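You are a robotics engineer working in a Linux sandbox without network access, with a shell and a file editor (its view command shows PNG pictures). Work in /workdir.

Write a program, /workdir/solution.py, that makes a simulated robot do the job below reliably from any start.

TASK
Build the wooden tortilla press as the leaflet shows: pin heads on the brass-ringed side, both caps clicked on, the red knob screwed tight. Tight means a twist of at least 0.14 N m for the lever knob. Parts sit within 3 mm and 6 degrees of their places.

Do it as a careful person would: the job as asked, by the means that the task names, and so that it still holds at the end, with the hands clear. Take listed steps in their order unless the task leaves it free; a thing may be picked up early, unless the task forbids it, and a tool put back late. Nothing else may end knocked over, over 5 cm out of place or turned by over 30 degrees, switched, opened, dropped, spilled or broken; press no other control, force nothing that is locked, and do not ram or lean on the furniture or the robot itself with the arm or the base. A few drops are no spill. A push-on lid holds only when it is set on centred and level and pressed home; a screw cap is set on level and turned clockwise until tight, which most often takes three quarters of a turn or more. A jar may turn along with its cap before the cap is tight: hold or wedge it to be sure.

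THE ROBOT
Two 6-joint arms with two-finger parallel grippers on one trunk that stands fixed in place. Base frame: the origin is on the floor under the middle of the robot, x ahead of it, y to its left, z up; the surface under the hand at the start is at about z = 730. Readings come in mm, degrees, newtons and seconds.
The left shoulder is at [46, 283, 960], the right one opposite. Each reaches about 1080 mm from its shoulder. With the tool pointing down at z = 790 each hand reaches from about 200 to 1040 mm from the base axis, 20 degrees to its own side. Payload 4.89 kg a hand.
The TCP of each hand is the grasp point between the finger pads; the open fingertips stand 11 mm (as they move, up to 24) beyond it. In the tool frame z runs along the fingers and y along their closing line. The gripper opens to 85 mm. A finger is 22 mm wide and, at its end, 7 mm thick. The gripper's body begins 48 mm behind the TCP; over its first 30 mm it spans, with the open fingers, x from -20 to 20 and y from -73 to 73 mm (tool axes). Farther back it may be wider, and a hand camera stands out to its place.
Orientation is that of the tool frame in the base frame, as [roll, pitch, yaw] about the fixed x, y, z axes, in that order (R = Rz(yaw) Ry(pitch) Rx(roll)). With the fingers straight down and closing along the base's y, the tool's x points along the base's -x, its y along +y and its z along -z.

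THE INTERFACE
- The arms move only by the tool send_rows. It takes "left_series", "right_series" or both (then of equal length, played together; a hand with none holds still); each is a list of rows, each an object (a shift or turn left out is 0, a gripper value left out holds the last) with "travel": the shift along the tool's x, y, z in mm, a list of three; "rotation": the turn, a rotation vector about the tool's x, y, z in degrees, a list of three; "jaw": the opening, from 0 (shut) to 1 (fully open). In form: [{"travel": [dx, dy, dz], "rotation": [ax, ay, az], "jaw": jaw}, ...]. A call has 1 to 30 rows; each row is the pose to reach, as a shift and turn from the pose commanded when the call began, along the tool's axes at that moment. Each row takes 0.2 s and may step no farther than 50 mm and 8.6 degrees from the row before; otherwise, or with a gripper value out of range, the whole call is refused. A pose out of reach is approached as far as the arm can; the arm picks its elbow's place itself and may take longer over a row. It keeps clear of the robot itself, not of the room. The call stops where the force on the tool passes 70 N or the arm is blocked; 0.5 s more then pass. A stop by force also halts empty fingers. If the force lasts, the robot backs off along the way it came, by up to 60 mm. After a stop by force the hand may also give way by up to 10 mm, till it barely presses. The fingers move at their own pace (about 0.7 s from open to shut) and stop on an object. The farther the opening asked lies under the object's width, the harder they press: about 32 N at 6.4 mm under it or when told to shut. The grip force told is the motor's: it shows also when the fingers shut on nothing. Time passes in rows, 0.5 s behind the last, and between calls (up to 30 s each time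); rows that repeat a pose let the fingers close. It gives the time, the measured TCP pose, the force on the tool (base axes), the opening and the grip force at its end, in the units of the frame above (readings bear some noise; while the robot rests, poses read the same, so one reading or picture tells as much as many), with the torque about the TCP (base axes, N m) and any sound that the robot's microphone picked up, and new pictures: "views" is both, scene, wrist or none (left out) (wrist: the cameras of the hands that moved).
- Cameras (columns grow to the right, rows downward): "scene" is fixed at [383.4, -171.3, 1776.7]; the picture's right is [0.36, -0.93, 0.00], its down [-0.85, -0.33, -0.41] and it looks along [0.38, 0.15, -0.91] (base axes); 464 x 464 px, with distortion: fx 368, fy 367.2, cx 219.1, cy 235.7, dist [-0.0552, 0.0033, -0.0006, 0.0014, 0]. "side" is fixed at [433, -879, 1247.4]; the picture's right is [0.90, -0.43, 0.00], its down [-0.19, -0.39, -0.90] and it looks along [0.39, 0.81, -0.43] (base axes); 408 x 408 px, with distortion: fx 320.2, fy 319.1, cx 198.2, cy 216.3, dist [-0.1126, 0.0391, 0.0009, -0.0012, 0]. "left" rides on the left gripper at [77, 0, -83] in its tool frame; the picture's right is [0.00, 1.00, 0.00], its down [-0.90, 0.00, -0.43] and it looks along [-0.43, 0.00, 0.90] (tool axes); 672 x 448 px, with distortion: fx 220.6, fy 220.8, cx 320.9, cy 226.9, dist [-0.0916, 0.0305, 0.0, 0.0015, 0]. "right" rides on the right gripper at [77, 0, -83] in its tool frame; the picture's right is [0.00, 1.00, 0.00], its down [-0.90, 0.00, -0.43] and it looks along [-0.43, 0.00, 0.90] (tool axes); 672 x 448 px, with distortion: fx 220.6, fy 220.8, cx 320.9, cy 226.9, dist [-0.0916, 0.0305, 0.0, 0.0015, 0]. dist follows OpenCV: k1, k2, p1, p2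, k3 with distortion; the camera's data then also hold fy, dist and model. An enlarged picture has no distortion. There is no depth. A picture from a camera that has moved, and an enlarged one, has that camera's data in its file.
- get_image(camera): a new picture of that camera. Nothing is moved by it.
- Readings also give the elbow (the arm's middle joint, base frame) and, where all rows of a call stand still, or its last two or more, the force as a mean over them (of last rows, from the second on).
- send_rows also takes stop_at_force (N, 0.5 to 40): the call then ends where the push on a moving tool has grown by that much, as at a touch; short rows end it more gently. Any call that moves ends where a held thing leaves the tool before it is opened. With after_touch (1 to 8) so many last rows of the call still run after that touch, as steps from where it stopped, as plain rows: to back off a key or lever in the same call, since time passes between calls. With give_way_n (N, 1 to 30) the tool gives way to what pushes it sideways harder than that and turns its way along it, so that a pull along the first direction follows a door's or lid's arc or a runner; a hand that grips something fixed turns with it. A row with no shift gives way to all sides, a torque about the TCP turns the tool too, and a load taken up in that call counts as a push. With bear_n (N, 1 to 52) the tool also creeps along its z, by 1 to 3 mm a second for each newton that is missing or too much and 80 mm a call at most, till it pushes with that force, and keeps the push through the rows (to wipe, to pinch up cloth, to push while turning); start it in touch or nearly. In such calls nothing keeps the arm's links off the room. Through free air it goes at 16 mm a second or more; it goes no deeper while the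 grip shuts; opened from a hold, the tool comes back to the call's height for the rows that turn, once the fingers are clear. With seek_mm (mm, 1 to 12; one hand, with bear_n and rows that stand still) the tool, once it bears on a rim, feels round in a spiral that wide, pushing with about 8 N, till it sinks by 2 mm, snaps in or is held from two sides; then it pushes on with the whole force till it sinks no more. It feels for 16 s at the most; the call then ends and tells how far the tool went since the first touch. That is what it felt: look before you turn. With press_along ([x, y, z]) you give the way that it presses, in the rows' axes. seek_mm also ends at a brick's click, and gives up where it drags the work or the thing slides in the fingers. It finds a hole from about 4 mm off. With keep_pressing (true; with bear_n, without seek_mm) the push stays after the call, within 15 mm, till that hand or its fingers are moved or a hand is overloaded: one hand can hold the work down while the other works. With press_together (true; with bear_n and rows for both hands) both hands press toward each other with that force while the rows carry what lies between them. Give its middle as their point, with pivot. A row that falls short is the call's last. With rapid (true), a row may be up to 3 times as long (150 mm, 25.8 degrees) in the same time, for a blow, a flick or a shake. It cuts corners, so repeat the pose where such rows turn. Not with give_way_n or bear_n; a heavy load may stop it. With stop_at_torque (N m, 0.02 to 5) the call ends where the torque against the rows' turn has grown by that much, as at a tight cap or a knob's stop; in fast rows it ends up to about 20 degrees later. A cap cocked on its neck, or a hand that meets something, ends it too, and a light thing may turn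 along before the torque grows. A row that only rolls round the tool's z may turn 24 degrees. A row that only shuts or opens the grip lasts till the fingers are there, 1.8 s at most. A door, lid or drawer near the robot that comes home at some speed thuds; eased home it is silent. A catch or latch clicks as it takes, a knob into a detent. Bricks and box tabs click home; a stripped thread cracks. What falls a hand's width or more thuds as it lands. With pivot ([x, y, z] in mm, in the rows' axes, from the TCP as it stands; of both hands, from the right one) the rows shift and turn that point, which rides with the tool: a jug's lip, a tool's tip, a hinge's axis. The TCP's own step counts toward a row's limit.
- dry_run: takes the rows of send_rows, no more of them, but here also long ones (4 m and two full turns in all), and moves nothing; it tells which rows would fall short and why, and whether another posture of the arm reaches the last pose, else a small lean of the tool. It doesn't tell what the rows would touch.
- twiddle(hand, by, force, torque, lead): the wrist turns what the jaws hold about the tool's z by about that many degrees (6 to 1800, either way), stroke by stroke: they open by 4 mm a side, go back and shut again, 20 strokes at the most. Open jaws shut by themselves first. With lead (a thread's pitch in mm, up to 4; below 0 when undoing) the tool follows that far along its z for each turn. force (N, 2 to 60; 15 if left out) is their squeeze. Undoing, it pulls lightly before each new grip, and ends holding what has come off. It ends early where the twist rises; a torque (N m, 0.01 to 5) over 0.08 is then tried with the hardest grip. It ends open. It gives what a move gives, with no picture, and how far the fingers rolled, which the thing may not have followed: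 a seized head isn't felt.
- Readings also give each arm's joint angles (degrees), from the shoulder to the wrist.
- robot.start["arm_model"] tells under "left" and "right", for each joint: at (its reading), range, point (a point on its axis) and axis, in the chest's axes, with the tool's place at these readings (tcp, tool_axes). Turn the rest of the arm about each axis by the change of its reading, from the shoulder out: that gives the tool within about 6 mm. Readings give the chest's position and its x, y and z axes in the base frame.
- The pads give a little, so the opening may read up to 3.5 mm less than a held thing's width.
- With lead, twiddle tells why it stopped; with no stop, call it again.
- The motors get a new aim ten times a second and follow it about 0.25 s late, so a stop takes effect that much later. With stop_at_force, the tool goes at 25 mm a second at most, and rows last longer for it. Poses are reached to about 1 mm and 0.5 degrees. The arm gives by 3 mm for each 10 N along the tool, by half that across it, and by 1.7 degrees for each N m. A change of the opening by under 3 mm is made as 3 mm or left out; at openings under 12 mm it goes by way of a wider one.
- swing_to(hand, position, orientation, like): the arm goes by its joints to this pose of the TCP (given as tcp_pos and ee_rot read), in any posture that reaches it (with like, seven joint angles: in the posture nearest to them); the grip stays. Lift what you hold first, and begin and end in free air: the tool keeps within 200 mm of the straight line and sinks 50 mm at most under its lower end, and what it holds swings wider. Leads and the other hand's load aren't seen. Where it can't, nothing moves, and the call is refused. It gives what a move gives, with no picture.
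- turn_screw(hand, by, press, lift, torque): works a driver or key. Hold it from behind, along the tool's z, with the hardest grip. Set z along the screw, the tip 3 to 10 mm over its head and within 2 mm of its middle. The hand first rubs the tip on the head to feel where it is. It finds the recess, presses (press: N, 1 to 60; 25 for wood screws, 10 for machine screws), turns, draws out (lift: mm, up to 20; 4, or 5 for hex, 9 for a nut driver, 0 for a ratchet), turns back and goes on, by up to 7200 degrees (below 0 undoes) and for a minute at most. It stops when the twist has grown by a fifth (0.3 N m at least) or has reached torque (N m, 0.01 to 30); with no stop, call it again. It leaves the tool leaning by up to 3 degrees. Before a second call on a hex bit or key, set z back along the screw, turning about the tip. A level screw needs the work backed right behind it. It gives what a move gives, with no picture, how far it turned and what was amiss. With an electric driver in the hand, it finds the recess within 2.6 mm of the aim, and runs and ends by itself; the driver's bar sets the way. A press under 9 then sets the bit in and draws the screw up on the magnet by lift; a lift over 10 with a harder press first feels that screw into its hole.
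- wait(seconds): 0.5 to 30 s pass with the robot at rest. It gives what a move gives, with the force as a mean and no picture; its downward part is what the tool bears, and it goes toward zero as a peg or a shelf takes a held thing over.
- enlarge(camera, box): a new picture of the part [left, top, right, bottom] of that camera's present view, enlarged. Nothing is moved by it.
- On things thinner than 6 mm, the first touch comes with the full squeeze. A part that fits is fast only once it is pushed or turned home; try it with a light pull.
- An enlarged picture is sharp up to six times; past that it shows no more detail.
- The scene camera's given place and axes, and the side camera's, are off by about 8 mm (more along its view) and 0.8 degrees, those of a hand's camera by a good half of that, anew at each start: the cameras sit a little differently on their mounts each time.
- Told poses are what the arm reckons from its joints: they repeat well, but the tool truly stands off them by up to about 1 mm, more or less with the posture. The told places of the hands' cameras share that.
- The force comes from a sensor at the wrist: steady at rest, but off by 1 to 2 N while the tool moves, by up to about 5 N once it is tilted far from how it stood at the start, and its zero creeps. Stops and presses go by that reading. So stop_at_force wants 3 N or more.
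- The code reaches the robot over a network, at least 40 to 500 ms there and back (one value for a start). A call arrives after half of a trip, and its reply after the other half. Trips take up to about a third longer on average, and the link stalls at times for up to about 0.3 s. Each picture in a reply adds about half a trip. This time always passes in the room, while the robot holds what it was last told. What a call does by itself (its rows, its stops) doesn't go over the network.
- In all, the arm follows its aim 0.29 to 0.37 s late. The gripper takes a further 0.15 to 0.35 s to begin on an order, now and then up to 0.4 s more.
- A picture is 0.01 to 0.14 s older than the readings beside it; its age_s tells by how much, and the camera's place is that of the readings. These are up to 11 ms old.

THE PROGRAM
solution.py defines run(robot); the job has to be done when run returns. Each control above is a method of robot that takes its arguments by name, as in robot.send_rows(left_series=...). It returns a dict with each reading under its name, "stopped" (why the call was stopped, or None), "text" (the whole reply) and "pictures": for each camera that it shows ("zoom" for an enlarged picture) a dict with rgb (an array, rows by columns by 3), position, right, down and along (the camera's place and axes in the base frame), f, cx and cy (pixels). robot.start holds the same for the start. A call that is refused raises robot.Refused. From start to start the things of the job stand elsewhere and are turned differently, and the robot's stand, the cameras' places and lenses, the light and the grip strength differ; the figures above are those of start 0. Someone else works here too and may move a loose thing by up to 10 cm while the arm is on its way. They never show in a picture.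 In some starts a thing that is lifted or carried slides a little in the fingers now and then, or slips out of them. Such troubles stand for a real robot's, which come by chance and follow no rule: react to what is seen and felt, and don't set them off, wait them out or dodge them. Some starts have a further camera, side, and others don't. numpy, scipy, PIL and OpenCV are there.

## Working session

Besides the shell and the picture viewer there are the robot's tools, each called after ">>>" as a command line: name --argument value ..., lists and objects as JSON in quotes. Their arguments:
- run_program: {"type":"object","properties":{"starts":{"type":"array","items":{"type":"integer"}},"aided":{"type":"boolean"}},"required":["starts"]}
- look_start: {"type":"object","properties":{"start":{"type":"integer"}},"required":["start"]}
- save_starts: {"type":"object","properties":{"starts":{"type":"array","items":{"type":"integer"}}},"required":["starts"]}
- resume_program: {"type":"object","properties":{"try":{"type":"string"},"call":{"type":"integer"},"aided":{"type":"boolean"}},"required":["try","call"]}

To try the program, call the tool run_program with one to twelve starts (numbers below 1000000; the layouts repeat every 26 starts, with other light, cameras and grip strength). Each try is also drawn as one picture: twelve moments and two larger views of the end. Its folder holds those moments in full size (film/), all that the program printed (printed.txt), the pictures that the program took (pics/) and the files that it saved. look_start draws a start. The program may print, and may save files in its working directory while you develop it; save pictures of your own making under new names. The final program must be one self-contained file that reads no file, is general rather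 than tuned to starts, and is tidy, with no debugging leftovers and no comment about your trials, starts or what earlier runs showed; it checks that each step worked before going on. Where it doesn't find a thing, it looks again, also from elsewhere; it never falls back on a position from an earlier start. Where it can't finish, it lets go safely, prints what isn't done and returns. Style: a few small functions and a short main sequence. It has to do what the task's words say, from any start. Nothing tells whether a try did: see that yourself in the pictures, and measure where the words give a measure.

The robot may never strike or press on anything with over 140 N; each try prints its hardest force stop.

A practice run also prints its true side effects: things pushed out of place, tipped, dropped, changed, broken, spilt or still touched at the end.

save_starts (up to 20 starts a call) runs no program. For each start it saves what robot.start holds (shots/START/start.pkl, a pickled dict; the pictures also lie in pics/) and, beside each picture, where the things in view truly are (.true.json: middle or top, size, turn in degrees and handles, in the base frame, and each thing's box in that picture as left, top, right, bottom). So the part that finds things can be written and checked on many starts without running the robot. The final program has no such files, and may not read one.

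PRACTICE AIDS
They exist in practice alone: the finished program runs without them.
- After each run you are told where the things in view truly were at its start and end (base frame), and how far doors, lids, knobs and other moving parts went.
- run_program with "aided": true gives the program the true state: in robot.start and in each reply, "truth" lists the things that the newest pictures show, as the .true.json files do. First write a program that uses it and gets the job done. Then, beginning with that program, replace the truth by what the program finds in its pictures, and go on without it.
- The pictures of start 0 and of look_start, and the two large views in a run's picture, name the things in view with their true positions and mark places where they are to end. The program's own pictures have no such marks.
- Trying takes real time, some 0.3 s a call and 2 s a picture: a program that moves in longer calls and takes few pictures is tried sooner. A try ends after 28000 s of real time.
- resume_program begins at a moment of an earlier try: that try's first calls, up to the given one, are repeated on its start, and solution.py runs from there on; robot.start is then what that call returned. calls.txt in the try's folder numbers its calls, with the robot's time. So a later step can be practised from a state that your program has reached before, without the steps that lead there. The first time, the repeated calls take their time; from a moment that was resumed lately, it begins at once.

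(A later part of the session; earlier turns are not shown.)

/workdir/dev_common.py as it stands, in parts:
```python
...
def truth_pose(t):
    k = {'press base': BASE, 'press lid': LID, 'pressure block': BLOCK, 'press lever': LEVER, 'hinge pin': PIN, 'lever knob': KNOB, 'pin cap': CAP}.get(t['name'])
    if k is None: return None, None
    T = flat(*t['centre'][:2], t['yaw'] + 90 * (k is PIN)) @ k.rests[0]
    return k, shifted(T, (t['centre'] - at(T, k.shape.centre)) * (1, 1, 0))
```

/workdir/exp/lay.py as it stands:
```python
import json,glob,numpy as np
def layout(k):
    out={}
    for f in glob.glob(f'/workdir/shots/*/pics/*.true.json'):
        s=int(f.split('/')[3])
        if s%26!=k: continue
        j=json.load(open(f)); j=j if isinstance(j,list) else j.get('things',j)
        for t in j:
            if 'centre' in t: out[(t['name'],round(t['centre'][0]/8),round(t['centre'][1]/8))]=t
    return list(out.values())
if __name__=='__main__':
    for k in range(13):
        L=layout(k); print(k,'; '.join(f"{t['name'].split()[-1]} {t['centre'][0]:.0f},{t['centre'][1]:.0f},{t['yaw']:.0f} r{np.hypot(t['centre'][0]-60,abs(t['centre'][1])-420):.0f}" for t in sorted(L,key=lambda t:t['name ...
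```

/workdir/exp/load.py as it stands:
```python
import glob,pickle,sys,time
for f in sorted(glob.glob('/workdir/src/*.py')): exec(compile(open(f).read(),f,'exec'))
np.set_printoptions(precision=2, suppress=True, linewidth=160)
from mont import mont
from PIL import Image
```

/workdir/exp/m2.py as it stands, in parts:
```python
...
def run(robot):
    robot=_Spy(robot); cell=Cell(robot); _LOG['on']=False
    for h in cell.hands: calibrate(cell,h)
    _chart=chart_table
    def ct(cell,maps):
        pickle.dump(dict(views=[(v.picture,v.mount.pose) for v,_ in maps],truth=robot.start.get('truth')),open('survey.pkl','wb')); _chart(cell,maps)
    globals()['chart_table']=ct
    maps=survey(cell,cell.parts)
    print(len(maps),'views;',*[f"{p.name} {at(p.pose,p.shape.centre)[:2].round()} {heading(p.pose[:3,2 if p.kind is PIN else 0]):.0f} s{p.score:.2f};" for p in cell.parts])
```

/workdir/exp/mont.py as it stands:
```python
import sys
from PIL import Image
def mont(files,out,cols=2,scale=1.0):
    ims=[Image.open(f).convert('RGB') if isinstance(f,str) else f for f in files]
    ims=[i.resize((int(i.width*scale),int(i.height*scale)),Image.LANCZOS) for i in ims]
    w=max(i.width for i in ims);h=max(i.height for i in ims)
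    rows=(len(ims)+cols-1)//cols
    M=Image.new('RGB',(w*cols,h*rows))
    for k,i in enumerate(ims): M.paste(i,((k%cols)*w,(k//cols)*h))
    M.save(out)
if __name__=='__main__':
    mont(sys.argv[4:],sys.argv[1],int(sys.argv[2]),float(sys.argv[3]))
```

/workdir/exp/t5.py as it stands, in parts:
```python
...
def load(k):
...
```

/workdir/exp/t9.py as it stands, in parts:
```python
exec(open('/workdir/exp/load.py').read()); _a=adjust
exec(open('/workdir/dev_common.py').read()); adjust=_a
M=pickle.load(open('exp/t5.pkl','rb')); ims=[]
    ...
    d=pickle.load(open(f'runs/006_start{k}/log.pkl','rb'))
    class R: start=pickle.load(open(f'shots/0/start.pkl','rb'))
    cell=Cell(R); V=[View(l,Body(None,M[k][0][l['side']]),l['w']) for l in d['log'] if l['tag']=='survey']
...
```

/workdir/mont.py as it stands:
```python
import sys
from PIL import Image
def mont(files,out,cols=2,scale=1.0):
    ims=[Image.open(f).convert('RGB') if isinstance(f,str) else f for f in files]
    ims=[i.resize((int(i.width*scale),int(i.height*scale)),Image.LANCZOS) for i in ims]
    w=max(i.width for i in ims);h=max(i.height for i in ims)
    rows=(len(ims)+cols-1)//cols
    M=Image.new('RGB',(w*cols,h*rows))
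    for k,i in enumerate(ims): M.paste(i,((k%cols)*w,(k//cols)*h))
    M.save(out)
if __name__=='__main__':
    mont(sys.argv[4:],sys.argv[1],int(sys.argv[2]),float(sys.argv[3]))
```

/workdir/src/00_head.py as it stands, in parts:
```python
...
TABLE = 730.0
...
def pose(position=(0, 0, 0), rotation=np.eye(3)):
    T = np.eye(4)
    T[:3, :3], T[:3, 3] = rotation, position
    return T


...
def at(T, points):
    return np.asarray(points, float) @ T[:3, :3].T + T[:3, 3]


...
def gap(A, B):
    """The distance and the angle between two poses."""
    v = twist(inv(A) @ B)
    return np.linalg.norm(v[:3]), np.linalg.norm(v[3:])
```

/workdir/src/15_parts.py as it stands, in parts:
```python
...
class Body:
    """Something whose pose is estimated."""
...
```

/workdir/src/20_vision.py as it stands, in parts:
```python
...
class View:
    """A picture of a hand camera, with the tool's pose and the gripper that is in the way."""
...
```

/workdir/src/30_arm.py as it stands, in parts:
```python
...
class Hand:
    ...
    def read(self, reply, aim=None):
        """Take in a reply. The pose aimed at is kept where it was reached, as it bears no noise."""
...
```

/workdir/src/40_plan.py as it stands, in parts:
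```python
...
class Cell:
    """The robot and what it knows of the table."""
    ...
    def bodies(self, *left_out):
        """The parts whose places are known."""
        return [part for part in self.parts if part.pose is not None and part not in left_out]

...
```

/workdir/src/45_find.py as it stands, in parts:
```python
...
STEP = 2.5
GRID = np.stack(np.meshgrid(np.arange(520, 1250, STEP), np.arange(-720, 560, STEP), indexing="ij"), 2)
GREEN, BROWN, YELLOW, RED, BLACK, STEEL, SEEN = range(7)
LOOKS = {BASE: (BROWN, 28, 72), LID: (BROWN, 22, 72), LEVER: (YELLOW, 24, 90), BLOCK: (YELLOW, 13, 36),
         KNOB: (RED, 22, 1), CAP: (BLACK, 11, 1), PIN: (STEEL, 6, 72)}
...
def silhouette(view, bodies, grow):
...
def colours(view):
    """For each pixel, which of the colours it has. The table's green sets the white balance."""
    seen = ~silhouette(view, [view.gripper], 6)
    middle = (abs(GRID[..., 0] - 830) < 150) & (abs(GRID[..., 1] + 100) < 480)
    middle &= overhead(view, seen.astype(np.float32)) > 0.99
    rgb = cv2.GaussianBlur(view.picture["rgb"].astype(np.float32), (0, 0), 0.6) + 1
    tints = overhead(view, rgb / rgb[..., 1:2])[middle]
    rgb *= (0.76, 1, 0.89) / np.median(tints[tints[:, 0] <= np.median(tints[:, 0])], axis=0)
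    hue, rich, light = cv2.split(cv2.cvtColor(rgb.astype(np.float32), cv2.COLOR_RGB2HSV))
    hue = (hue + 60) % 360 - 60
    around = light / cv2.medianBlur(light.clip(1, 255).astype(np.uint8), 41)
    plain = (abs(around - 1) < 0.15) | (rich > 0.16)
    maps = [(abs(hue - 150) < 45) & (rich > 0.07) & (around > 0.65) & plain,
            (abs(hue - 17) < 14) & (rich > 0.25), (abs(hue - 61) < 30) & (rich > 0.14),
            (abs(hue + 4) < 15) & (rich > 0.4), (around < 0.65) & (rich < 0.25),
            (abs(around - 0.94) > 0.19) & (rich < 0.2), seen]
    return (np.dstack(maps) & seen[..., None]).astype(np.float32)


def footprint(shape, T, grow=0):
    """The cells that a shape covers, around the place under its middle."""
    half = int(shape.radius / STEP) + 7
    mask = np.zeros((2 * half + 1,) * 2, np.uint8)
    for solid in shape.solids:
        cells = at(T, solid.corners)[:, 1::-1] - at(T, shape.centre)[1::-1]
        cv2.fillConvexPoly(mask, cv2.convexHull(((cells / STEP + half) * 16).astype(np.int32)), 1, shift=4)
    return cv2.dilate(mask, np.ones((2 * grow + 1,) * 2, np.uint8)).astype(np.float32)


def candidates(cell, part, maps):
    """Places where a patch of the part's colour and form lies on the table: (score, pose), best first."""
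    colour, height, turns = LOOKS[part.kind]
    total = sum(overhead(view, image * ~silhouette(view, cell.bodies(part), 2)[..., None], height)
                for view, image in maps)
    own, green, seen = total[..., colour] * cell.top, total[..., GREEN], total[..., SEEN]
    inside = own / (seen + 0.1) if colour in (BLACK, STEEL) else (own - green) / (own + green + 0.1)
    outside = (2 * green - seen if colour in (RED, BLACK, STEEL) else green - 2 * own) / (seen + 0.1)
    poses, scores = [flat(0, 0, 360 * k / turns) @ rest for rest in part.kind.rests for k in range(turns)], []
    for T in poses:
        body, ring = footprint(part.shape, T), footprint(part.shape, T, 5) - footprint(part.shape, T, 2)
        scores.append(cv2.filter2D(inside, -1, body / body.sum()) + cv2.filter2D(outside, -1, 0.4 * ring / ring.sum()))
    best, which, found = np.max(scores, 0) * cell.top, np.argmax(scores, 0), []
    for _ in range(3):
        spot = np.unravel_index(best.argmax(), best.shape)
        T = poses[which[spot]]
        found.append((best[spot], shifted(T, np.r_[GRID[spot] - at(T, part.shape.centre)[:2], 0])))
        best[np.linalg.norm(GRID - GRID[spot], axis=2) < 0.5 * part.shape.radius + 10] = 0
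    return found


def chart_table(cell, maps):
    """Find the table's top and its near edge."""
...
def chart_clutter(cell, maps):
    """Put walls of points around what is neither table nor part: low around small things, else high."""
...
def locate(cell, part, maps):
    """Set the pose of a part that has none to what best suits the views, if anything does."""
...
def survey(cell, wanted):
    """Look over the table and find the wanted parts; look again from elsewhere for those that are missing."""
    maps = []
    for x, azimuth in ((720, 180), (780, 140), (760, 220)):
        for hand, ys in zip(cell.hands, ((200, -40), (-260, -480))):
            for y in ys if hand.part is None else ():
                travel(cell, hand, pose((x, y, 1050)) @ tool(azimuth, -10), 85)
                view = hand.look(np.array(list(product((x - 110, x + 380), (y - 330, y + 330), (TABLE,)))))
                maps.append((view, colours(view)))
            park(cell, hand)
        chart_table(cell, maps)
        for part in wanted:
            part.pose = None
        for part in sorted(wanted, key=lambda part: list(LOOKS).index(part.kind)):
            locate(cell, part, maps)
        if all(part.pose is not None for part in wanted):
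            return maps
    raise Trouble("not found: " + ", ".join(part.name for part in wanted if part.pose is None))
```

>>> run_program --starts '[26,27,28,29,30,31,32,7,8,35,10,11]'

```text
start 26: the program ran to its end; ended at 38 s after 20 calls; force stops 0; side effects: none; picture: runs/008_start26/film.png
truly, at the start (base frame, mm): press base middle [831.0, -42.0, 790.0], turned -94.0 degrees; press lid middle [900.0, 192.0, 759.0], turned 139.0 degrees; pressure block middle [863.0, -262.0, 737.0], turned 148.0 degrees; press lever middle [873.0, -376.0, 749.0], turned -82.0 degrees; hinge pin middle [662.0, 221.0, 737.0], turned 7.0 degrees; hinge pin middle [709.0, 185.0, 737.0], turned 14.0 degrees; lever knob middle [789.0, -217.0, 745.0], turned -44.0 degrees; pin cap middle [743.0, 105.0, 738.0], turned 86.0 degrees; pin cap middle [713.0, -165.0, 738.0], turned 142.0 degrees
truly, at the end (base frame, mm): press base middle [831.0, -42.0, 790.0], turned -94.0 degrees; press lid middle [900.0, 192.0, 759.0], turned 139.0 degrees; pressure block middle [863.0, -262.0, 737.0], turned 148.0 degrees; press lever middle [873.0, -376.0, 749.0], turned -82.0 degrees; hinge pin middle [662.0, 221.0, 737.0], turned 7.0 degrees; hinge pin middle [709.0, 185.0, 737.0], turned 14.0 degrees; lever knob middle [789.0, -217.0, 745.0], turned -44.0 degrees; pin cap middle [743.0, 105.0, 738.0], turned 86.0 degrees; pin cap middle [713.0, -165.0, 738.0], turned 142.0 degrees; domino box middle [400.0, -730.0, 775.0], turned 4.0 degrees
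4 views; base [829. -42.] -94 s1.86; lid [899. 191.] 139 s2.04; lid pin [661. 222.] 83 s1.63; lid cap [742. 105.] 0 s2.21; block [ 860. -263.] 148 s2.14; lever [ 870. -376.] -81 s2.08; lever pin [708. 184.] 90 s1.50; lever cap [ 712. -165.] -0 s1.83; knob [ 787. -218.] 0 s2.12;

start 27: the program ran to its end; ended at 77 s after 30 calls; force stops 0; side effects: none; picture: runs/008_start27/film.png
truly, at the start (base frame, mm): press base middle [904.0, -103.0, 790.0], turned -95.0 degrees; press lid middle [916.0, 192.0, 759.0], turned -180.0 degrees; pressure block middle [822.0, -273.0, 737.0], turned 91.0 degrees; press lever middle [972.0, -360.0, 749.0], turned -178.0 degrees; hinge pin middle [707.0, 124.0, 737.0], turned 12.0 degrees; hinge pin middle [803.0, 198.0, 737.0], turned 16.0 degrees; lever knob middle [705.0, -390.0, 745.0], turned 111.0 degrees; pin cap middle [780.0, -326.0, 738.0], turned -159.0 degrees; pin cap middle [872.0, -360.0, 738.0], turned -158.0 degrees; domino box middle [450.0, -780.0, 775.0], turned 4.0 degrees; domino middle [633.0, -883.0, 754.0], turned -143.0 degrees
truly, at the end (base frame, mm): press base middle [904.0, -103.0, 790.0], turned -95.0 degrees; press lid middle [916.0, 192.0, 759.0], turned -180.0 degrees; pressure block middle [822.0, -273.0, 737.0], turned 91.0 degrees; press lever middle [972.0, -360.0, 749.0], turned -178.0 degrees; hinge pin middle [707.0, 124.0, 737.0], turned 12.0 degrees; hinge pin middle [803.0, 198.0, 737.0], turned 16.0 degrees; lever knob middle [705.0, -390.0, 745.0], turned 111.0 degrees; pin cap middle [780.0, -326.0, 738.0], turned -159.0 degrees; pin cap middle [872.0, -360.0, 738.0], turned -158.0 degrees; domino box middle [450.0, -780.0, 775.0], turned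 4.0 degrees
8 views; base [ 903. -102.] -94 s1.82; lid [913. 193.] -180 s2.01; lid pin [704. 124.] 88 s1.55; lid cap [ 872. -360.] 0 s1.85; block [ 822. -272.] 91 s1.99; lever [ 972. -360.] -178 s1.81; lever pin [800. 198.] 96 s1.51; lever cap [ 780. -326.] 0 s1.83; knob [ 703. -389.] 0 s1.72;

start 28: the program ran to its end; ended at 42 s after 20 calls; force stops 0; side effects: none; picture: runs/008_start28/film.png
truly, at the start (base frame, mm): press base middle [833.0, -83.0, 790.0], turned 72.0 degrees; press lid middle [931.0, 176.0, 759.0], turned 7.0 degrees; pressure block middle [715.0, -316.0, 737.0], turned 143.0 degrees; press lever middle [823.0, -471.0, 749.0], turned -77.0 degrees; hinge pin middle [710.0, 98.0, 737.0], turned 8.0 degrees; hinge pin middle [794.0, 220.0, 737.0], turned 37.0 degrees; lever knob middle [885.0, -309.0, 745.0], turned 32.0 degrees; pin cap middle [945.0, -262.0, 738.0], turned 25.0 degrees; pin cap middle [1001.0, -316.0, 738.0], turned -98.0 degrees
truly, at the end (base frame, mm): press base middle [833.0, -83.0, 790.0], turned 72.0 degrees; press lid middle [931.0, 176.0, 759.0], turned 7.0 degrees; pressure block middle [715.0, -316.0, 737.0], turned 143.0 degrees; press lever middle [823.0, -471.0, 749.0], turned -77.0 degrees; hinge pin middle [710.0, 98.0, 737.0], turned 8.0 degrees; hinge pin middle [794.0, 220.0, 737.0], turned 37.0 degrees; lever knob middle [885.0, -309.0, 745.0], turned 32.0 degrees; pin cap middle [945.0, -262.0, 738.0], turned 25.0 degrees; pin cap middle [1001.0, -316.0, 738.0], turned -98.0 degrees; domino box middle [450.0, -730.0, 775.0], turned 4.0 degrees
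4 views; base [835. -84.] 72 s1.88; lid [929. 175.] 7 s1.97; lid pin [709.  99.] 85 s1.66; lid cap [ 946. -263.] -0 s1.62; block [ 716. -316.] 143 s2.18; lever [ 825. -472.] -77 s2.08; lever pin [795. 221.] 112 s1.56; lever cap [901. 245.] 0 s1.48; knob [ 886. -310.] -0 s1.99;

start 29: the program ran to its end; ended at 45 s after 20 calls; force stops 0; side effects: none; picture: runs/008_start29/film.png
truly, at the start (base frame, mm): press base middle [766.0, -176.0, 790.0], turned -86.0 degrees; press lid middle [882.0, 83.0, 759.0], turned -96.0 degrees; pressure block middle [993.0, -160.0, 737.0], turned 118.0 degrees; press lever middle [870.0, -473.0, 749.0], turned 102.0 degrees; hinge pin middle [646.0, 164.0, 737.0], turned 22.0 degrees; hinge pin middle [699.0, 138.0, 737.0], turned 8.0 degrees; lever knob middle [881.0, -304.0, 745.0], turned 5.0 degrees; pin cap middle [724.0, -9.0, 738.0], turned -33.0 degrees; pin cap middle [697.0, -403.0, 738.0], turned 137.0 degrees
truly, at the end (base frame, mm): press base middle [766.0, -176.0, 790.0], turned -86.0 degrees; press lid middle [882.0, 83.0, 759.0], turned -96.0 degrees; pressure block middle [993.0, -160.0, 737.0], turned 118.0 degrees; press lever middle [870.0, -473.0, 749.0], turned 102.0 degrees; hinge pin middle [646.0, 164.0, 737.0], turned 22.0 degrees; hinge pin middle [699.0, 138.0, 737.0], turned 8.0 degrees; lever knob middle [881.0, -304.0, 745.0], turned 5.0 degrees; pin cap middle [724.0, -9.0, 738.0], turned -33.0 degrees; pin cap middle [697.0, -403.0, 738.0], turned 137.0 degrees; domino box middle [400.0, -780.0, 775.0], turned 4.0 degrees
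4 views; base [ 765. -177.] -86 s1.87; lid [880.  82.] -96 s2.05; lid pin [694. 138.] 86 s1.87; lid cap [723. -10.] 0 s2.02; block [ 992. -161.] 119 s2.17; lever [ 868. -473.] 102 s2.03; lever pin [642. 163.] 100 s1.69; lever cap [ 695. -403.] 0 s1.70; knob [ 877. -306.] 0 s1.93;

start 30: the program ran to its end; ended at 40 s after 20 calls; force stops 0; side effects: none; picture: runs/008_start30/film.png
truly, at the start (base frame, mm): press base middle [826.0, -52.0, 790.0], turned 79.0 degrees; press lid middle [971.0, 153.0, 759.0], turned -92.0 degrees; pressure block middle [721.0, -402.0, 737.0], turned -102.0 degrees; press lever middle [1004.0, -157.0, 749.0], turned 179.0 degrees; hinge pin middle [713.0, 132.0, 737.0], turned -7.0 degrees; hinge pin middle [829.0, 247.0, 737.0], turned 23.0 degrees; lever knob middle [826.0, -293.0, 745.0], turned 34.0 degrees; pin cap middle [780.0, -199.0, 738.0], turned -164.0 degrees; pin cap middle [956.0, -228.0, 738.0], turned 30.0 degrees; domino box middle [450.0, -730.0, 775.0], turned 4.0 degrees
truly, at the end (base frame, mm): press base middle [826.0, -52.0, 790.0], turned 79.0 degrees; press lid middle [971.0, 153.0, 759.0], turned -92.0 degrees; pressure block middle [721.0, -402.0, 737.0], turned -102.0 degrees; press lever middle [1004.0, -157.0, 749.0], turned 179.0 degrees; hinge pin middle [713.0, 132.0, 737.0], turned -7.0 degrees; hinge pin middle [829.0, 247.0, 737.0], turned 23.0 degrees; lever knob middle [826.0, -293.0, 745.0], turned 34.0 degrees; pin cap middle [780.0, -199.0, 738.0], turned -164.0 degrees; pin cap middle [956.0, -228.0, 738.0], turned 30.0 degrees; domino box middle [450.0, -730.0, 775.0], turned 4.0 degrees
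4 views; base [825. -53.] 79 s1.95; lid [969. 152.] -91 s2.00; lid pin [712. 132.] 69 s1.65; lid cap [ 779. -199.] -0 s2.08; block [ 721. -403.] 79 s2.19; lever [1003. -157.] -1 s1.77; lever pin [1064. -393.] 80 s1.39; lever cap [ 955. -229.] 0 s1.86; knob [ 824. -295.] 0 s2.01;

start 31: the program ran to its end; ended at 46 s after 20 calls; force stops 0; side effects: none; picture: runs/008_start31/film.png
truly, at the start (base frame, mm): press base middle [863.0, -110.0, 790.0], turned -96.0 degrees; press lid middle [873.0, 201.0, 759.0], turned -177.0 degrees; pressure block middle [654.0, -103.0, 737.0], turned -14.0 degrees; press lever middle [815.0, -518.0, 749.0], turned -104.0 degrees; hinge pin middle [660.0, 52.0, 737.0], turned 13.0 degrees; hinge pin middle [682.0, 160.0, 737.0], turned -17.0 degrees; lever knob middle [912.0, -298.0, 745.0], turned 153.0 degrees; pin cap middle [892.0, -247.0, 738.0], turned 85.0 degrees; pin cap middle [1018.0, -250.0, 738.0], turned -97.0 degrees
truly, at the end (base frame, mm): press base middle [863.0, -110.0, 790.0], turned -96.0 degrees; press lid middle [873.0, 201.0, 759.0], turned -177.0 degrees; pressure block middle [654.0, -103.0, 737.0], turned -14.0 degrees; press lever middle [815.0, -518.0, 749.0], turned -104.0 degrees; hinge pin middle [660.0, 52.0, 737.0], turned 13.0 degrees; hinge pin middle [682.0, 160.0, 737.0], turned -17.0 degrees; lever knob middle [912.0, -298.0, 745.0], turned 153.0 degrees; pin cap middle [892.0, -247.0, 738.0], turned 85.0 degrees; pin cap middle [1018.0, -250.0, 738.0], turned -97.0 degrees; domino box middle [400.0, -780.0, 775.0], turned 4.0 degrees
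4 views; base [ 864. -110.] -96 s1.83; lid [873. 201.] -177 s2.08; lid pin [682. 161.] 59 s1.65; lid cap [ 891. -248.] 0 s1.96; block [ 654. -103.] 167 s2.15; lever [ 815. -520.] -104 s2.12; lever pin [661.  53.] 91 s1.32; lever cap [1019. -251.] -0 s1.74; knob [ 911. -300.] -0 s1.92;

start 32: the program ran to its end; ended at 41 s after 20 calls; force stops 0; side effects: none; picture: runs/008_start32/film.png
truly, at the start (base frame, mm): press base middle [841.0, -168.0, 790.0], turned 85.0 degrees; press lid middle [965.0, 88.0, 759.0], turned -96.0 degrees; pressure block middle [857.0, -348.0, 737.0], turned 99.0 degrees; press lever middle [916.0, -488.0, 749.0], turned 102.0 degrees; hinge pin middle [721.0, 0.0, 737.0], turned 42.0 degrees; hinge pin middle [778.0, 117.0, 737.0], turned 11.0 degrees; lever knob middle [991.0, -336.0, 745.0], turned -35.0 degrees; pin cap middle [711.0, -388.0, 738.0], turned -128.0 degrees; pin cap middle [875.0, -46.0, 738.0], turned -76.0 degrees
truly, at the end (base frame, mm): press base middle [841.0, -168.0, 790.0], turned 85.0 degrees; press lid middle [965.0, 88.0, 759.0], turned -96.0 degrees; pressure block middle [857.0, -348.0, 737.0], turned 99.0 degrees; press lever middle [916.0, -488.0, 749.0], turned 102.0 degrees; hinge pin middle [721.0, 0.0, 737.0], turned 42.0 degrees; hinge pin middle [778.0, 117.0, 737.0], turned 11.0 degrees; lever knob middle [991.0, -336.0, 745.0], turned -35.0 degrees; pin cap middle [711.0, -388.0, 738.0], turned -128.0 degrees; pin cap middle [875.0, -46.0, 738.0], turned -76.0 degrees
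4 views; base [ 840. -170.] 85 s1.94; lid [963.  85.] -96 s1.96; lid pin [718.  -0.] 119 s1.71; lid cap [ 709. -388.] 0 s1.89; block [ 856. -350.] 99 s2.22; lever [ 915. -487.] 103 s1.97; lever pin [779. 116.] 86 s1.57; lever cap [871. -47.] 0 s1.75; knob [ 986. -336.] -0 s2.00;

start 7: the program ran to its end; ended at 37 s after 20 calls; force stops 0; side effects: none; picture: runs/008_start7/film.png
truly, at the start (base frame, mm): press base middle [835.0, -135.0, 790.0], turned -91.0 degrees; press lid middle [876.0, 149.0, 759.0], turned -98.0 degrees; pressure block middle [844.0, -275.0, 737.0], turned -124.0 degrees; press lever middle [815.0, -405.0, 749.0], turned -76.0 degrees; hinge pin middle [685.0, 136.0, 737.0], turned -1.0 degrees; hinge pin middle [738.0, 124.0, 737.0], turned 10.0 degrees; lever knob middle [860.0, -505.0, 745.0], turned -76.0 degrees; pin cap middle [877.0, 5.0, 738.0], turned -120.0 degrees; pin cap middle [986.0, -408.0, 738.0], turned 173.0 degrees
truly, at the end (base frame, mm): press base middle [835.0, -135.0, 790.0], turned -91.0 degrees; press lid middle [876.0, 149.0, 759.0], turned -98.0 degrees; pressure block middle [844.0, -275.0, 737.0], turned -124.0 degrees; press lever middle [815.0, -405.0, 749.0], turned -76.0 degrees; hinge pin middle [685.0, 136.0, 737.0], turned -1.0 degrees; hinge pin middle [738.0, 124.0, 737.0], turned 10.0 degrees; lever knob middle [860.0, -505.0, 745.0], turned -76.0 degrees; pin cap middle [877.0, 5.0, 738.0], turned -120.0 degrees; pin cap middle [986.0, -408.0, 738.0], turned 173.0 degrees; domino box middle [400.0, -780.0, 775.0], turned 4.0 degrees
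4 views; base [ 834. -135.] -91 s1.94; lid [875. 150.] -97 s2.05; lid pin [685. 136.] 75 s1.72; lid cap [876.   5.] -0 s2.17; block [ 843. -276.] 57 s2.12; lever [ 813. -406.] -76 s2.15; lever pin [737. 124.] 87 s1.70; lever cap [ 983. -407.] 0 s1.53; knob [ 858. -505.] 0 s1.77;

start 8: the program ran to its end; ended at 39 s after 20 calls; force stops 0; side effects: none; picture: runs/008_start8/film.png
truly, at the start (base frame, mm): press base middle [814.0, -79.0, 790.0], turned -85.0 degrees; press lid middle [879.0, 158.0, 759.0], turned 25.0 degrees; pressure block middle [820.0, -231.0, 737.0], turned 65.0 degrees; press lever middle [765.0, -436.0, 749.0], turned 145.0 degrees; hinge pin middle [666.0, 164.0, 737.0], turned -16.0 degrees; hinge pin middle [736.0, 210.0, 737.0], turned 13.0 degrees; lever knob middle [907.0, -241.0, 745.0], turned -90.0 degrees; pin cap middle [961.0, -245.0, 738.0], turned -15.0 degrees; pin cap middle [648.0, -260.0, 738.0], turned -120.0 degrees
truly, at the end (base frame, mm): press base middle [814.0, -79.0, 790.0], turned -85.0 degrees; press lid middle [879.0, 158.0, 759.0], turned 25.0 degrees; pressure block middle [820.0, -231.0, 737.0], turned 65.0 degrees; press lever middle [765.0, -436.0, 749.0], turned 145.0 degrees; hinge pin middle [666.0, 164.0, 737.0], turned -16.0 degrees; hinge pin middle [736.0, 210.0, 737.0], turned 13.0 degrees; lever knob middle [907.0, -241.0, 745.0], turned -90.0 degrees; pin cap middle [961.0, -245.0, 738.0], turned -15.0 degrees; pin cap middle [648.0, -260.0, 738.0], turned -120.0 degrees; domino box middle [400.0, -730.0, 775.0], turned 4.0 degrees
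4 views; base [812. -80.] -85 s1.93; lid [876. 156.] 25 s2.12; lid pin [734. 209.] 90 s1.65; lid cap [ 645. -258.] 0 s2.00; block [ 816. -231.] 63 s2.05; lever [ 762. -435.] 145 s2.17; lever pin [663. 163.] 59 s1.54; lever cap [ 956. -244.] -0 s1.78; knob [ 903. -240.] -0 s2.03;

start 35: the program ran to its end; ended at 42 s after 20 calls; force stops 0; side effects: none; picture: runs/008_start35/film.png
truly, at the start (base frame, mm): press base middle [850.0, -132.0, 790.0], turned -88.0 degrees; press lid middle [906.0, 129.0, 759.0], turned 73.0 degrees; pressure block middle [679.0, -299.0, 737.0], turned -65.0 degrees; press lever middle [794.0, -428.0, 749.0], turned 68.0 degrees; hinge pin middle [681.0, 146.0, 737.0], turned 8.0 degrees; hinge pin middle [749.0, 94.0, 737.0], turned 16.0 degrees; lever knob middle [764.0, -279.0, 745.0], turned -38.0 degrees; pin cap middle [677.0, -148.0, 738.0], turned -163.0 degrees; pin cap middle [795.0, -526.0, 738.0], turned -149.0 degrees; domino box middle [400.0, -780.0, 775.0], turned 4.0 degrees
truly, at the end (base frame, mm): press base middle [850.0, -132.0, 790.0], turned -88.0 degrees; press lid middle [906.0, 129.0, 759.0], turned 73.0 degrees; pressure block middle [679.0, -299.0, 737.0], turned -65.0 degrees; press lever middle [794.0, -428.0, 749.0], turned 68.0 degrees; hinge pin middle [681.0, 146.0, 737.0], turned 8.0 degrees; hinge pin middle [749.0, 94.0, 737.0], turned 16.0 degrees; lever knob middle [764.0, -279.0, 745.0], turned -38.0 degrees; pin cap middle [677.0, -148.0, 738.0], turned -163.0 degrees; pin cap middle [795.0, -526.0, 738.0], turned -149.0 degrees; domino box middle [400.0, -780.0, 775.0], turned 4.0 degrees
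4 views; base [ 852. -134.] -88 s1.86; lid [907. 127.] 73 s2.05; lid pin [751.  95.] 94 s1.48; lid cap [ 676. -149.] -0 s1.64; block [ 679. -301.] 116 s2.06; lever [ 793. -427.] -112 s1.99; lever pin [683. 148.] -94 s1.47; lever cap [ 793. -524.] -0 s1.47; knob [ 762. -281.] -0 s2.16;

start 10: the program ran to its end; ended at 41 s after 20 calls; force stops 0; side effects: none; picture: runs/008_start10/film.png
truly, at the start (base frame, mm): press base middle [796.0, -166.0, 790.0], turned -98.0 degrees; press lid middle [889.0, 171.0, 759.0], turned 1.0 degrees; pressure block middle [880.0, -311.0, 737.0], turned 88.0 degrees; press lever middle [793.0, -447.0, 749.0], turned -89.0 degrees; hinge pin middle [684.0, 43.0, 737.0], turned 21.0 degrees; hinge pin middle [737.0, 174.0, 737.0], turned 42.0 degrees; lever knob middle [801.0, -553.0, 745.0], turned 175.0 degrees; pin cap middle [736.0, -14.0, 738.0], turned 27.0 degrees; pin cap middle [793.0, -322.0, 738.0], turned -42.0 degrees
truly, at the end (base frame, mm): press base middle [796.0, -166.0, 790.0], turned -98.0 degrees; press lid middle [889.0, 171.0, 759.0], turned 1.0 degrees; pressure block middle [880.0, -311.0, 737.0], turned 88.0 degrees; press lever middle [793.0, -447.0, 749.0], turned -89.0 degrees; hinge pin middle [684.0, 43.0, 737.0], turned 21.0 degrees; hinge pin middle [737.0, 174.0, 737.0], turned 42.0 degrees; lever knob middle [801.0, -553.0, 745.0], turned 175.0 degrees; pin cap middle [736.0, -14.0, 738.0], turned 27.0 degrees; pin cap middle [793.0, -322.0, 738.0], turned -42.0 degrees; domino box middle [400.0, -780.0, 775.0], turned 4.0 degrees
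4 views; base [ 794. -166.] -98 s1.85; lid [889. 173.] 1 s2.01; lid pin [684.  44.] 96 s1.72; lid cap [734. -12.] -0 s2.06; block [ 878. -310.] 88 s2.09; lever [ 792. -447.] -89 s2.14; lever pin [737. 176.] 117 s1.49; lever cap [ 792. -321.] -0 s1.99; knob [ 799. -553.] 0 s2.07;

start 11: the program ran to its end; ended at 38 s after 20 calls; force stops 0; side effects: none; picture: runs/008_start11/film.png
truly, at the start (base frame, mm): press base middle [863.0, -56.0, 790.0], turned -83.0 degrees; press lid middle [923.0, 189.0, 759.0], turned -87.0 degrees; pressure block middle [887.0, -236.0, 737.0], turned -102.0 degrees; press lever middle [769.0, -354.0, 749.0], turned 11.0 degrees; hinge pin middle [647.0, 99.0, 737.0], turned 15.0 degrees; hinge pin middle [696.0, 207.0, 737.0], turned 41.0 degrees; lever knob middle [666.0, -9.0, 745.0], turned 64.0 degrees; pin cap middle [660.0, -167.0, 738.0], turned -164.0 degrees; pin cap middle [973.0, -405.0, 738.0], turned 118.0 degrees
truly, at the end (base frame, mm): press base middle [863.0, -56.0, 790.0], turned -83.0 degrees; press lid middle [923.0, 189.0, 759.0], turned -87.0 degrees; pressure block middle [887.0, -236.0, 737.0], turned -102.0 degrees; press lever middle [769.0, -354.0, 749.0], turned 11.0 degrees; hinge pin middle [647.0, 99.0, 737.0], turned 15.0 degrees; hinge pin middle [696.0, 207.0, 737.0], turned 41.0 degrees; lever knob middle [666.0, -9.0, 745.0], turned 64.0 degrees; pin cap middle [660.0, -167.0, 738.0], turned -164.0 degrees; pin cap middle [973.0, -405.0, 738.0], turned 118.0 degrees; domino box middle [400.0, -730.0, 775.0], turned 4.0 degrees
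4 views; base [862. -57.] -83 s1.93; lid [922. 187.] -87 s2.09; lid pin [696. 206.] 117 s1.67; lid cap [ 659. -166.] 0 s2.02; block [ 885. -237.] 78 s2.17; lever [ 768. -354.] 12 s2.27; lever pin [645.  98.] 91 s1.67; lever cap [ 971. -405.] -0 s1.74; knob [665. -10.] -0 s2.26;
```

```bash
cd /workdir; cat > exp/t7.py <<'E'
exec(open('/workdir/exp/load.py').read())
ims=[]
pal=np.array([(0,120,0),(160,70,20),(230,230,0),(255,0,80),(0,0,255),(255,255,0),(40,40,40)]); pal[5]=(255,255,255)
for a in sys.argv[1:]:
    k,ii=a.split(':'); d=pickle.load(open(glob.glob(f'runs/008_start{k}/survey.pkl')[0],'rb'))
    for i in ii:
        l,m=d['views'][int(i)]; v=View(l,Body(None,m),85); c=colours(v); c[...,5]*=1-c[...,4]
        ims+=[Image.fromarray(l['rgb']),Image.fromarray((c@pal).clip(0,255).astype(np.uint8))]
mont(ims,'v/a.png',4,.75)
E
python exp/t7.py 28:23 30:01 35:23
```

```text
(no output)
```

View /workdir/v/a.png

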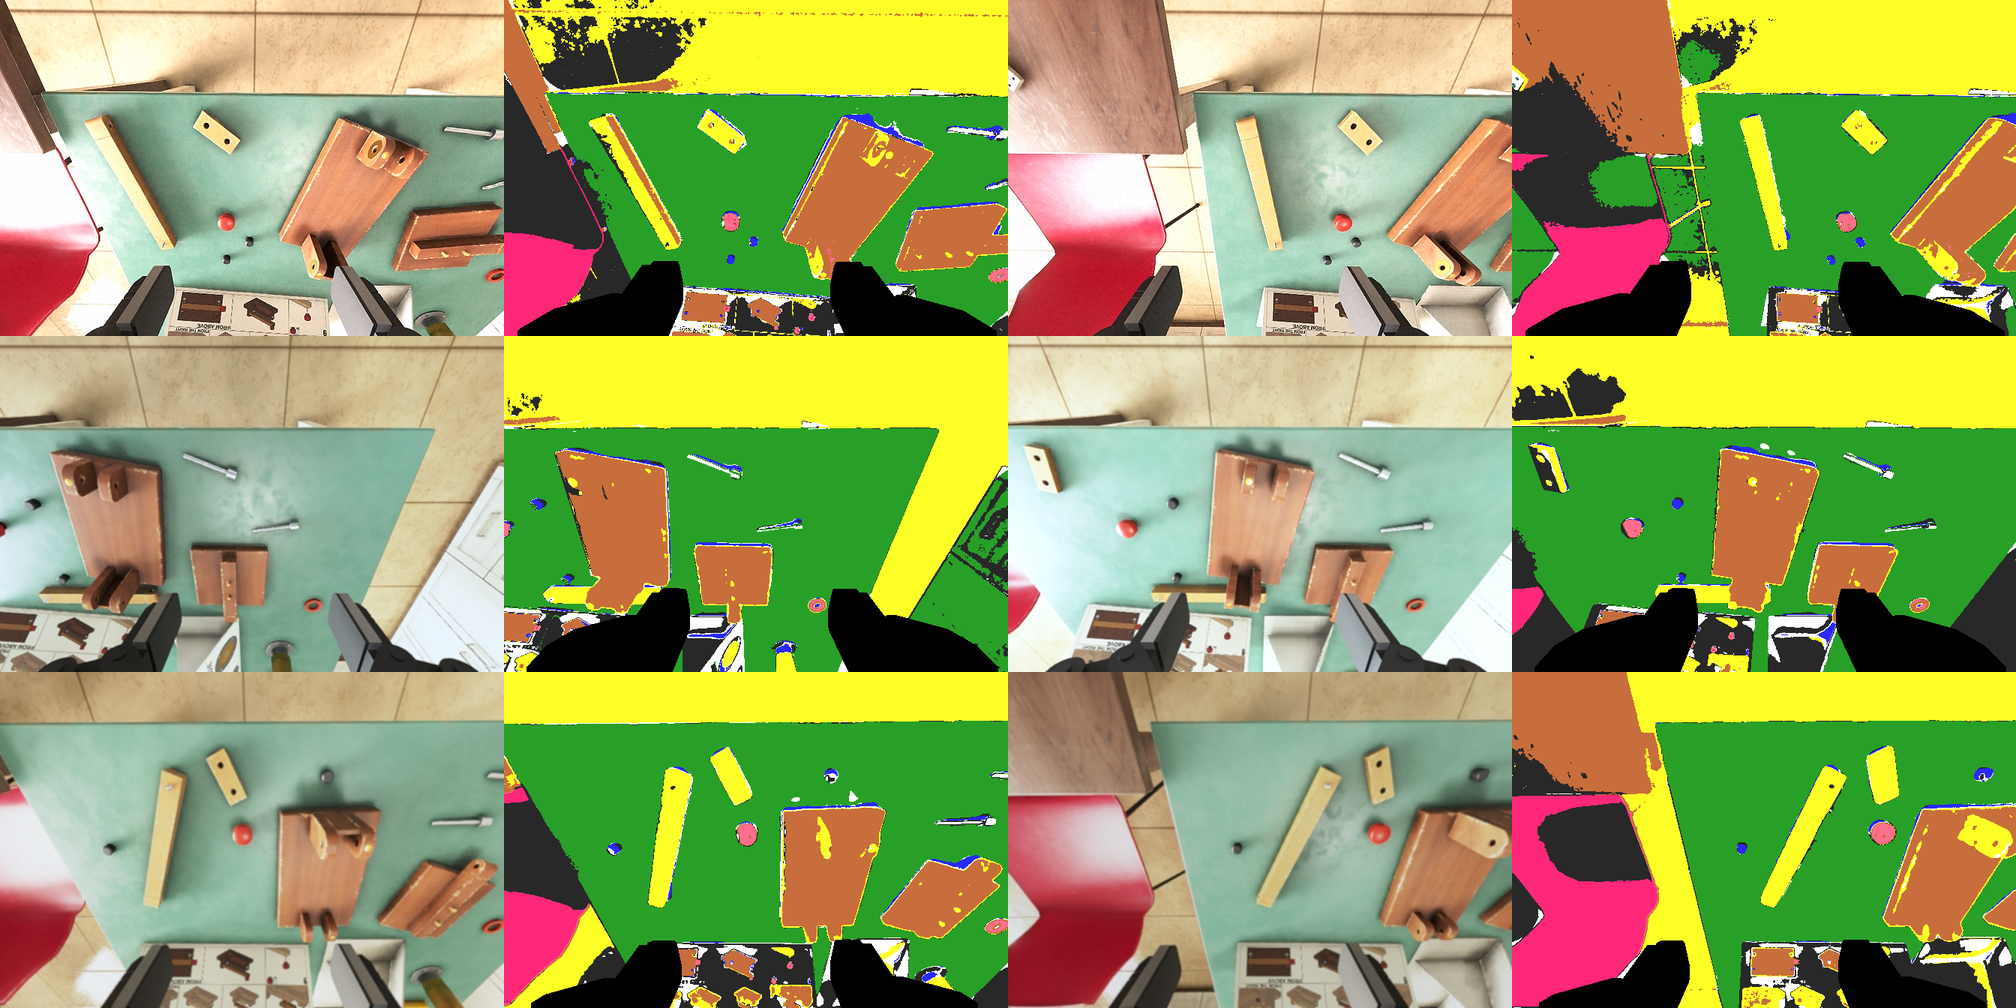

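```bash
cd /workdir; python - <<'E'
s=open('src/45_find.py').read()
i=s.index("    hue, rich, light ="); j=s.index("def footprint")
s=s[:i]+'''    hue, rich, _ = cv2.split(cv2.cvtColor(rgb, cv2.COLOR_RGB2HSV))
    hue = (hue + 60) % 360 - 60
    change = np.log((rgb + 10) / (cv2.medianBlur(rgb.clip(0, 255).astype(np.uint8), 41) + 10.0))
    lighter, redder = change.mean(2), change[..., 0] - change[..., 1]
    odd = (np.maximum(lighter, 0) / 0.12 + redder / 0.09 - 0.6).clip(0, 1) * (rich < 0.2)
    dark = ((-0.18 - lighter) / 0.2).clip(0, 1) * (rich < 0.25) * (redder / 0.06).clip(0, 1)
    maps = [(abs(hue - 150) < 45) * (rich > 0.06) * (1 - odd), (abs(hue - 17) < 14) * (rich > 0.25),
            (abs(hue - 61) < 30) * (rich > 0.14), (abs(hue + 4) < 15) * (rich > 0.4), dark, odd, seen]
    return (np.dstack(maps) * seen[..., None]).astype(np.float32)


'''+s[j:]
s=s.replace('''    inside = own / (seen + 0.1) if colour in (BLACK, STEEL) else (own - green) / (own + green + 0.1)
    outside = (2 * green - seen if colour in (RED, BLACK, STEEL) else green - 2 * own) / (seen + 0.1)
''','''    small = colour in (RED, BLACK, STEEL)
    inside = np.minimum(1.3 * own / (seen + 0.3), 0.9) if small else (own - green) / (own + green + 0.1)
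    outside = (3 * green - 2 * seen if small else green - 2 * own) / (seen + 0.3)
''')
s=s.replace("~silhouette(view, cell.bodies(part), 2)","~silhouette(view, cell.bodies(part), 3)")
s=s.replace("product((x - 110, x + 380), (y - 330, y + 330), (TABLE,))","product((x - 100, x + 330), (y - 230, y + 230), (TABLE,))")
open('src/45_find.py','w').write(s)
E
cat > exp/t8.py <<'E'
exec(open('/workdir/exp/load.py').read()); _a=adjust
exec(open('/workdir/dev_common.py').read()); adjust=_a
from lay import layout
_c=candidates; _f=fit
def candidates(*a):
    global C; C=_c(*a); return C
def fit(*a):
    r=_f(*a); F.append(r[0]); return r
only=sys.argv[2].split(',') if len(sys.argv)>2 else None
for f in sorted(glob.glob(sys.argv[1])):
    k=int(f.split('start')[1].split('/')[0]); d=pickle.load(open(f,'rb')); t0=time.time()
    class R: start=pickle.load(open(f'shots/0/start.pkl','rb'))
    cell=Cell(R); V=[View(l,Body(None,m),85) for l,m in d['views'][:4]]
    maps=[(v,colours(v)) for v in V]; chart_table(cell,maps); print('start',k,'edge',cell.edge)
    tr=[truth_pose(t) for t in (d.get('truth') or layout(k%26))]
    for p in sorted(cell.parts,key=lambda p:list(LOOKS).index(p.kind)):
        F=[]; locate(cell,p,maps); T=[T for kd,T in tr if kd is p.kind]
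        err=lambda P:min(np.linalg.norm((at(t,p.shape.centre)-at(P,p.shape.centre))[:2]) for t in T)
        e=None if p.pose is None else min((np.linalg.norm(at(t,p.shape.centre)-at(p.pose,p.shape.centre)),min(gap(t,p.pose@s)[1] for s in p.kind.spins)) for t in T)
        bad=e is None or e[0]>7 or e[1]>20
        if bad or only and p.name in only: print('  ',p.name,e and np.round(e,0),'BAD' if bad else '',f'{p.score:.2f}',*[f"{s:.2f}{'' if err(P)<15 else 'x'}" for s,P in C],np.round(F,2))
    chart_clutter(cell,maps)
    im=np.full((*GRID.shape[:2],3),60,np.uint8); im[cell.top]=(0,110,0)
    ij=lambda P:np.clip(((P[:,:2]-GRID[0,0])/STEP).round().astype(int),0,np.array(im.shape[:2])-1).T
    for p in cell.bodies(): im[tuple(ij(at(p.pose,p.shape.skin)))]=(255,200,0)
    im[tuple(ij(cell.clutter))]=(0,255,255); im[tuple(ij(cell.clutter[cell.clutter[:,2]>800]))]=(255,0,0)
    Image.fromarray(im[::-1,::-1]).save(f'v/map{k}.png')
E
(python exp/t8.py 'runs/008_start[23]?/survey.pkl' 'lid pin,lever pin,lever cap,lever' > /tmp/a.txt & python exp/t8.py 'runs/008_start[178]*/survey.pkl' 'lid pin,lever pin,lever cap,lever' > /tmp/b.txt; wait); cat /tmp/a.txt /tmp/b.txt; python mont.py v/a.png 3 1 v/map*.png
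```

```text
start 26 edge 610.0
   lever [3. 1.]  2.08 1.13 0.63x 0.63x [0.93 0.83 0.96 0.95]
   lever cap [1. 7.]  1.93 1.05 0.48x 0.42x [0.76 1.  ]
   lid pin [ 0. 12.]  1.72 1.04 0.97 0.78x [0.66 0.67 0.64 0.62 0.75 0.75 0.63 0.73 0.38 0.2  0.43 0.38]
   lever pin [ 1. 13.]  1.71 1.04 0.78x 0.75x [0.66 0.67 0.64 0.62 0.38 0.2  0.43 0.38 0.65 0.62 0.58 0.71]
start 27 edge 657.5
   lever [23.  0.] BAD 1.32 0.85x 0.67x 0.49x [0.39 0.54 0.53 0.38 0.44 0.42 0.42 0.35 0.42 0.48 0.47 0.54]
   lever cap [1. 7.]  1.78 1.11 0.49x 0.43 [0.5  0.84]
   lid pin [ 4. 12.]  1.79 1.04 1.04 0.80x [0.73 0.75 0.42 0.62 0.81 0.68 0.72 0.78 0.45 0.36 0.53 0.35]
   lever pin [  3. 163.] BAD 1.79 1.04 0.78x 0.76x [0.81 0.68 0.72 0.78]
start 28 edge 660.0
   lever [2. 0.]  2.07 1.08 0.73x 0.71x [0.92 0.96 0.98 1.  ]
   lever cap [1. 7.]  1.44 0.92 0.61x 0.48x [0.36 0.69 0.68 0.75 0.35 0.43]
   lid pin [ 1. 13.]  1.89 1.10 1.04 0.79x [0.73 0.84 0.64 0.5  0.84 0.55 0.72 0.73]
   lever pin [  5. 162.] BAD 1.77 1.04 0.73x 0.73x [0.84 0.55 0.72 0.73]
start 29 edge 610.0
   lever [2. 0.]  2.00 1.05 0.79x 0.73x [0.94 0.96 0.89 0.93]
   lever cap [2. 2.]  1.67 0.84 0.57x 0.56x [0.87 0.78]
   lid pin [ 4. 12.]  1.87 1.08 1.06 0.76x [0.84 0.73 0.56 0.44 0.82 0.78 0.63 0.53]
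   lever pin [ 5. 11.]  1.87 1.06 0.74x 0.74x [0.82 0.78 0.63 0.53]
start 30 edge 660.0
   lever [  1. 180.] BAD 1.78 0.84 0.72x 0.43x [0.97 0.92 0.96 0.82]
   lever cap [2. 0.]  1.87 0.99 0.56x 0.50x [1.   0.75]
   lid pin [ 1. 13.]  1.84 1.03 1.03 0.78x [0.76 0.85 0.57 0.73 0.75 0.85 0.69 0.74]
   lever pin [ 1. 13.]  1.83 1.03 0.78x 0.75x [0.75 0.85 0.69 0.74]
start 31 edge 612.5
   lever [2. 0.]  2.12 1.14 0.56x 0.55x [0.86 0.94 0.96 1.  ]
   lever cap [1. 7.]  1.73 1.09 0.47x 0.43x [0.58 0.69]
   lid pin [ 1. 14.]  1.78 1.02 0.98 0.84x [0.89 0.63 0.55 0.61 0.75 0.63 0.51 0.51 0.45 0.49 0.48 0.43]
   lever pin [ 1. 15.]  1.66 0.98 0.81x 0.77x [0.75 0.63 0.51 0.51 0.41 0.44 0.59 0.57 0.29 0.31 0.47 0.49]
start 32 edge 657.5
   lever [2. 1.]  1.96 1.05 0.71x 0.52x [0.92 0.91 0.91 0.9 ]
   lever cap [2. 7.]  1.86 1.06 0.52x 0.44x [0.61 1.  ]
   lid pin [ 3. 14.]  1.78 1.04 1.02 0.78x [0.79 0.68 0.66 0.69 0.68 0.84 0.65 0.55]
   lever pin [ 2. 14.]  1.78 1.04 0.76x 0.74x [0.79 0.68 0.66 0.69]
start 35 edge 612.5
   lever [  2. 180.] BAD 1.98 1.14 0.77x 0.68x [0.85 0.78 0.8  0.88]
   lever cap [1. 1.]  1.65 1.01 0.41x 0.40x [0.65 0.63]
   lid pin [  3. 166.] BAD 1.68 1.02 1.01 0.78x [0.69 0.6  0.62 0.68 0.59 0.6  0.6  0.62 0.35 0.22 0.31 0.28]
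   lever pin [  3. 165.] BAD 1.62 1.01 0.73x 0.69x [0.59 0.6  0.6  0.62 0.44 0.24 0.3  0.29 0.45 0.28 0.27 0.37]
start 10 edge 610.0
   lever [1. 0.]  2.12 1.13 0.66x 0.64x [0.92 0.94 0.98 1.  ]
   lever cap [3. 3.]  2.01 1.09 0.47x 0.40 [0.97 0.88]
   lid pin [ 3. 15.]  1.84 1.08 1.06 0.77x [0.72 0.79 0.7  0.72 0.78 0.74 0.66 0.72]
   lever pin [ 3. 15.]  1.82 1.06 0.75x 0.75x [0.78 0.74 0.66 0.72]
start 11 edge 610.0
   lever [1. 1.]  2.26 1.29 0.71x 0.69x [0.97 0.98 0.94 0.91]
   lever cap [2. 2.]  1.75 1.13 0.44x 0.43x [0.68 0.56]
   lid pin [ 1. 14.]  1.80 1.02 0.99 0.74x [0.76 0.8  0.62 0.84 0.79 0.75 0.58 0.66]
   lever pin [ 2. 14.]  1.76 0.99 0.73x 0.72x [0.79 0.75 0.58 0.66]
start 7 edge 610.0
   lever [2. 0.]  2.12 1.15 0.58x 0.57x [0.88 0.94 0.96 1.  ]
   lever cap [1. 7.]  1.63 1.10 0.45x 0.42x [0.58 0.47]
   lid pin [ 1. 14.]  1.79 1.00 0.97 0.78x [0.8  0.78 0.59 0.71 0.78 0.67 0.68 0.75]
   lever pin [ 1. 13.]  1.69 0.97 0.78x 0.77x [0.78 0.67 0.68 0.75 0.43 0.52 0.55 0.59 0.5  0.38 0.77 0.36]
start 8 edge 610.0
   lever [3. 0.]  2.14 1.17 0.71x 0.62x [0.96 0.99 0.89 0.93]
   lever cap [5. 0.]  1.82 1.08 0.48x 0.46x [0.6  0.86]
   lid pin [ 1. 14.]  1.77 1.00 0.94 0.82x [0.7  0.8  0.54 0.59 0.92 0.73 0.85 0.67 0.67 0.63 0.7  0.75]
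   lever pin [ 3. 15.]  1.75 1.00 0.82x 0.80x [0.7  0.8  0.54 0.59 0.67 0.63 0.7  0.75 0.35 0.27 0.36 0.44]
```

```bash
cd /workdir; cp v/a.png v/maps.png; python exp/t7.py 27:1237
```

```text
(no output)
```

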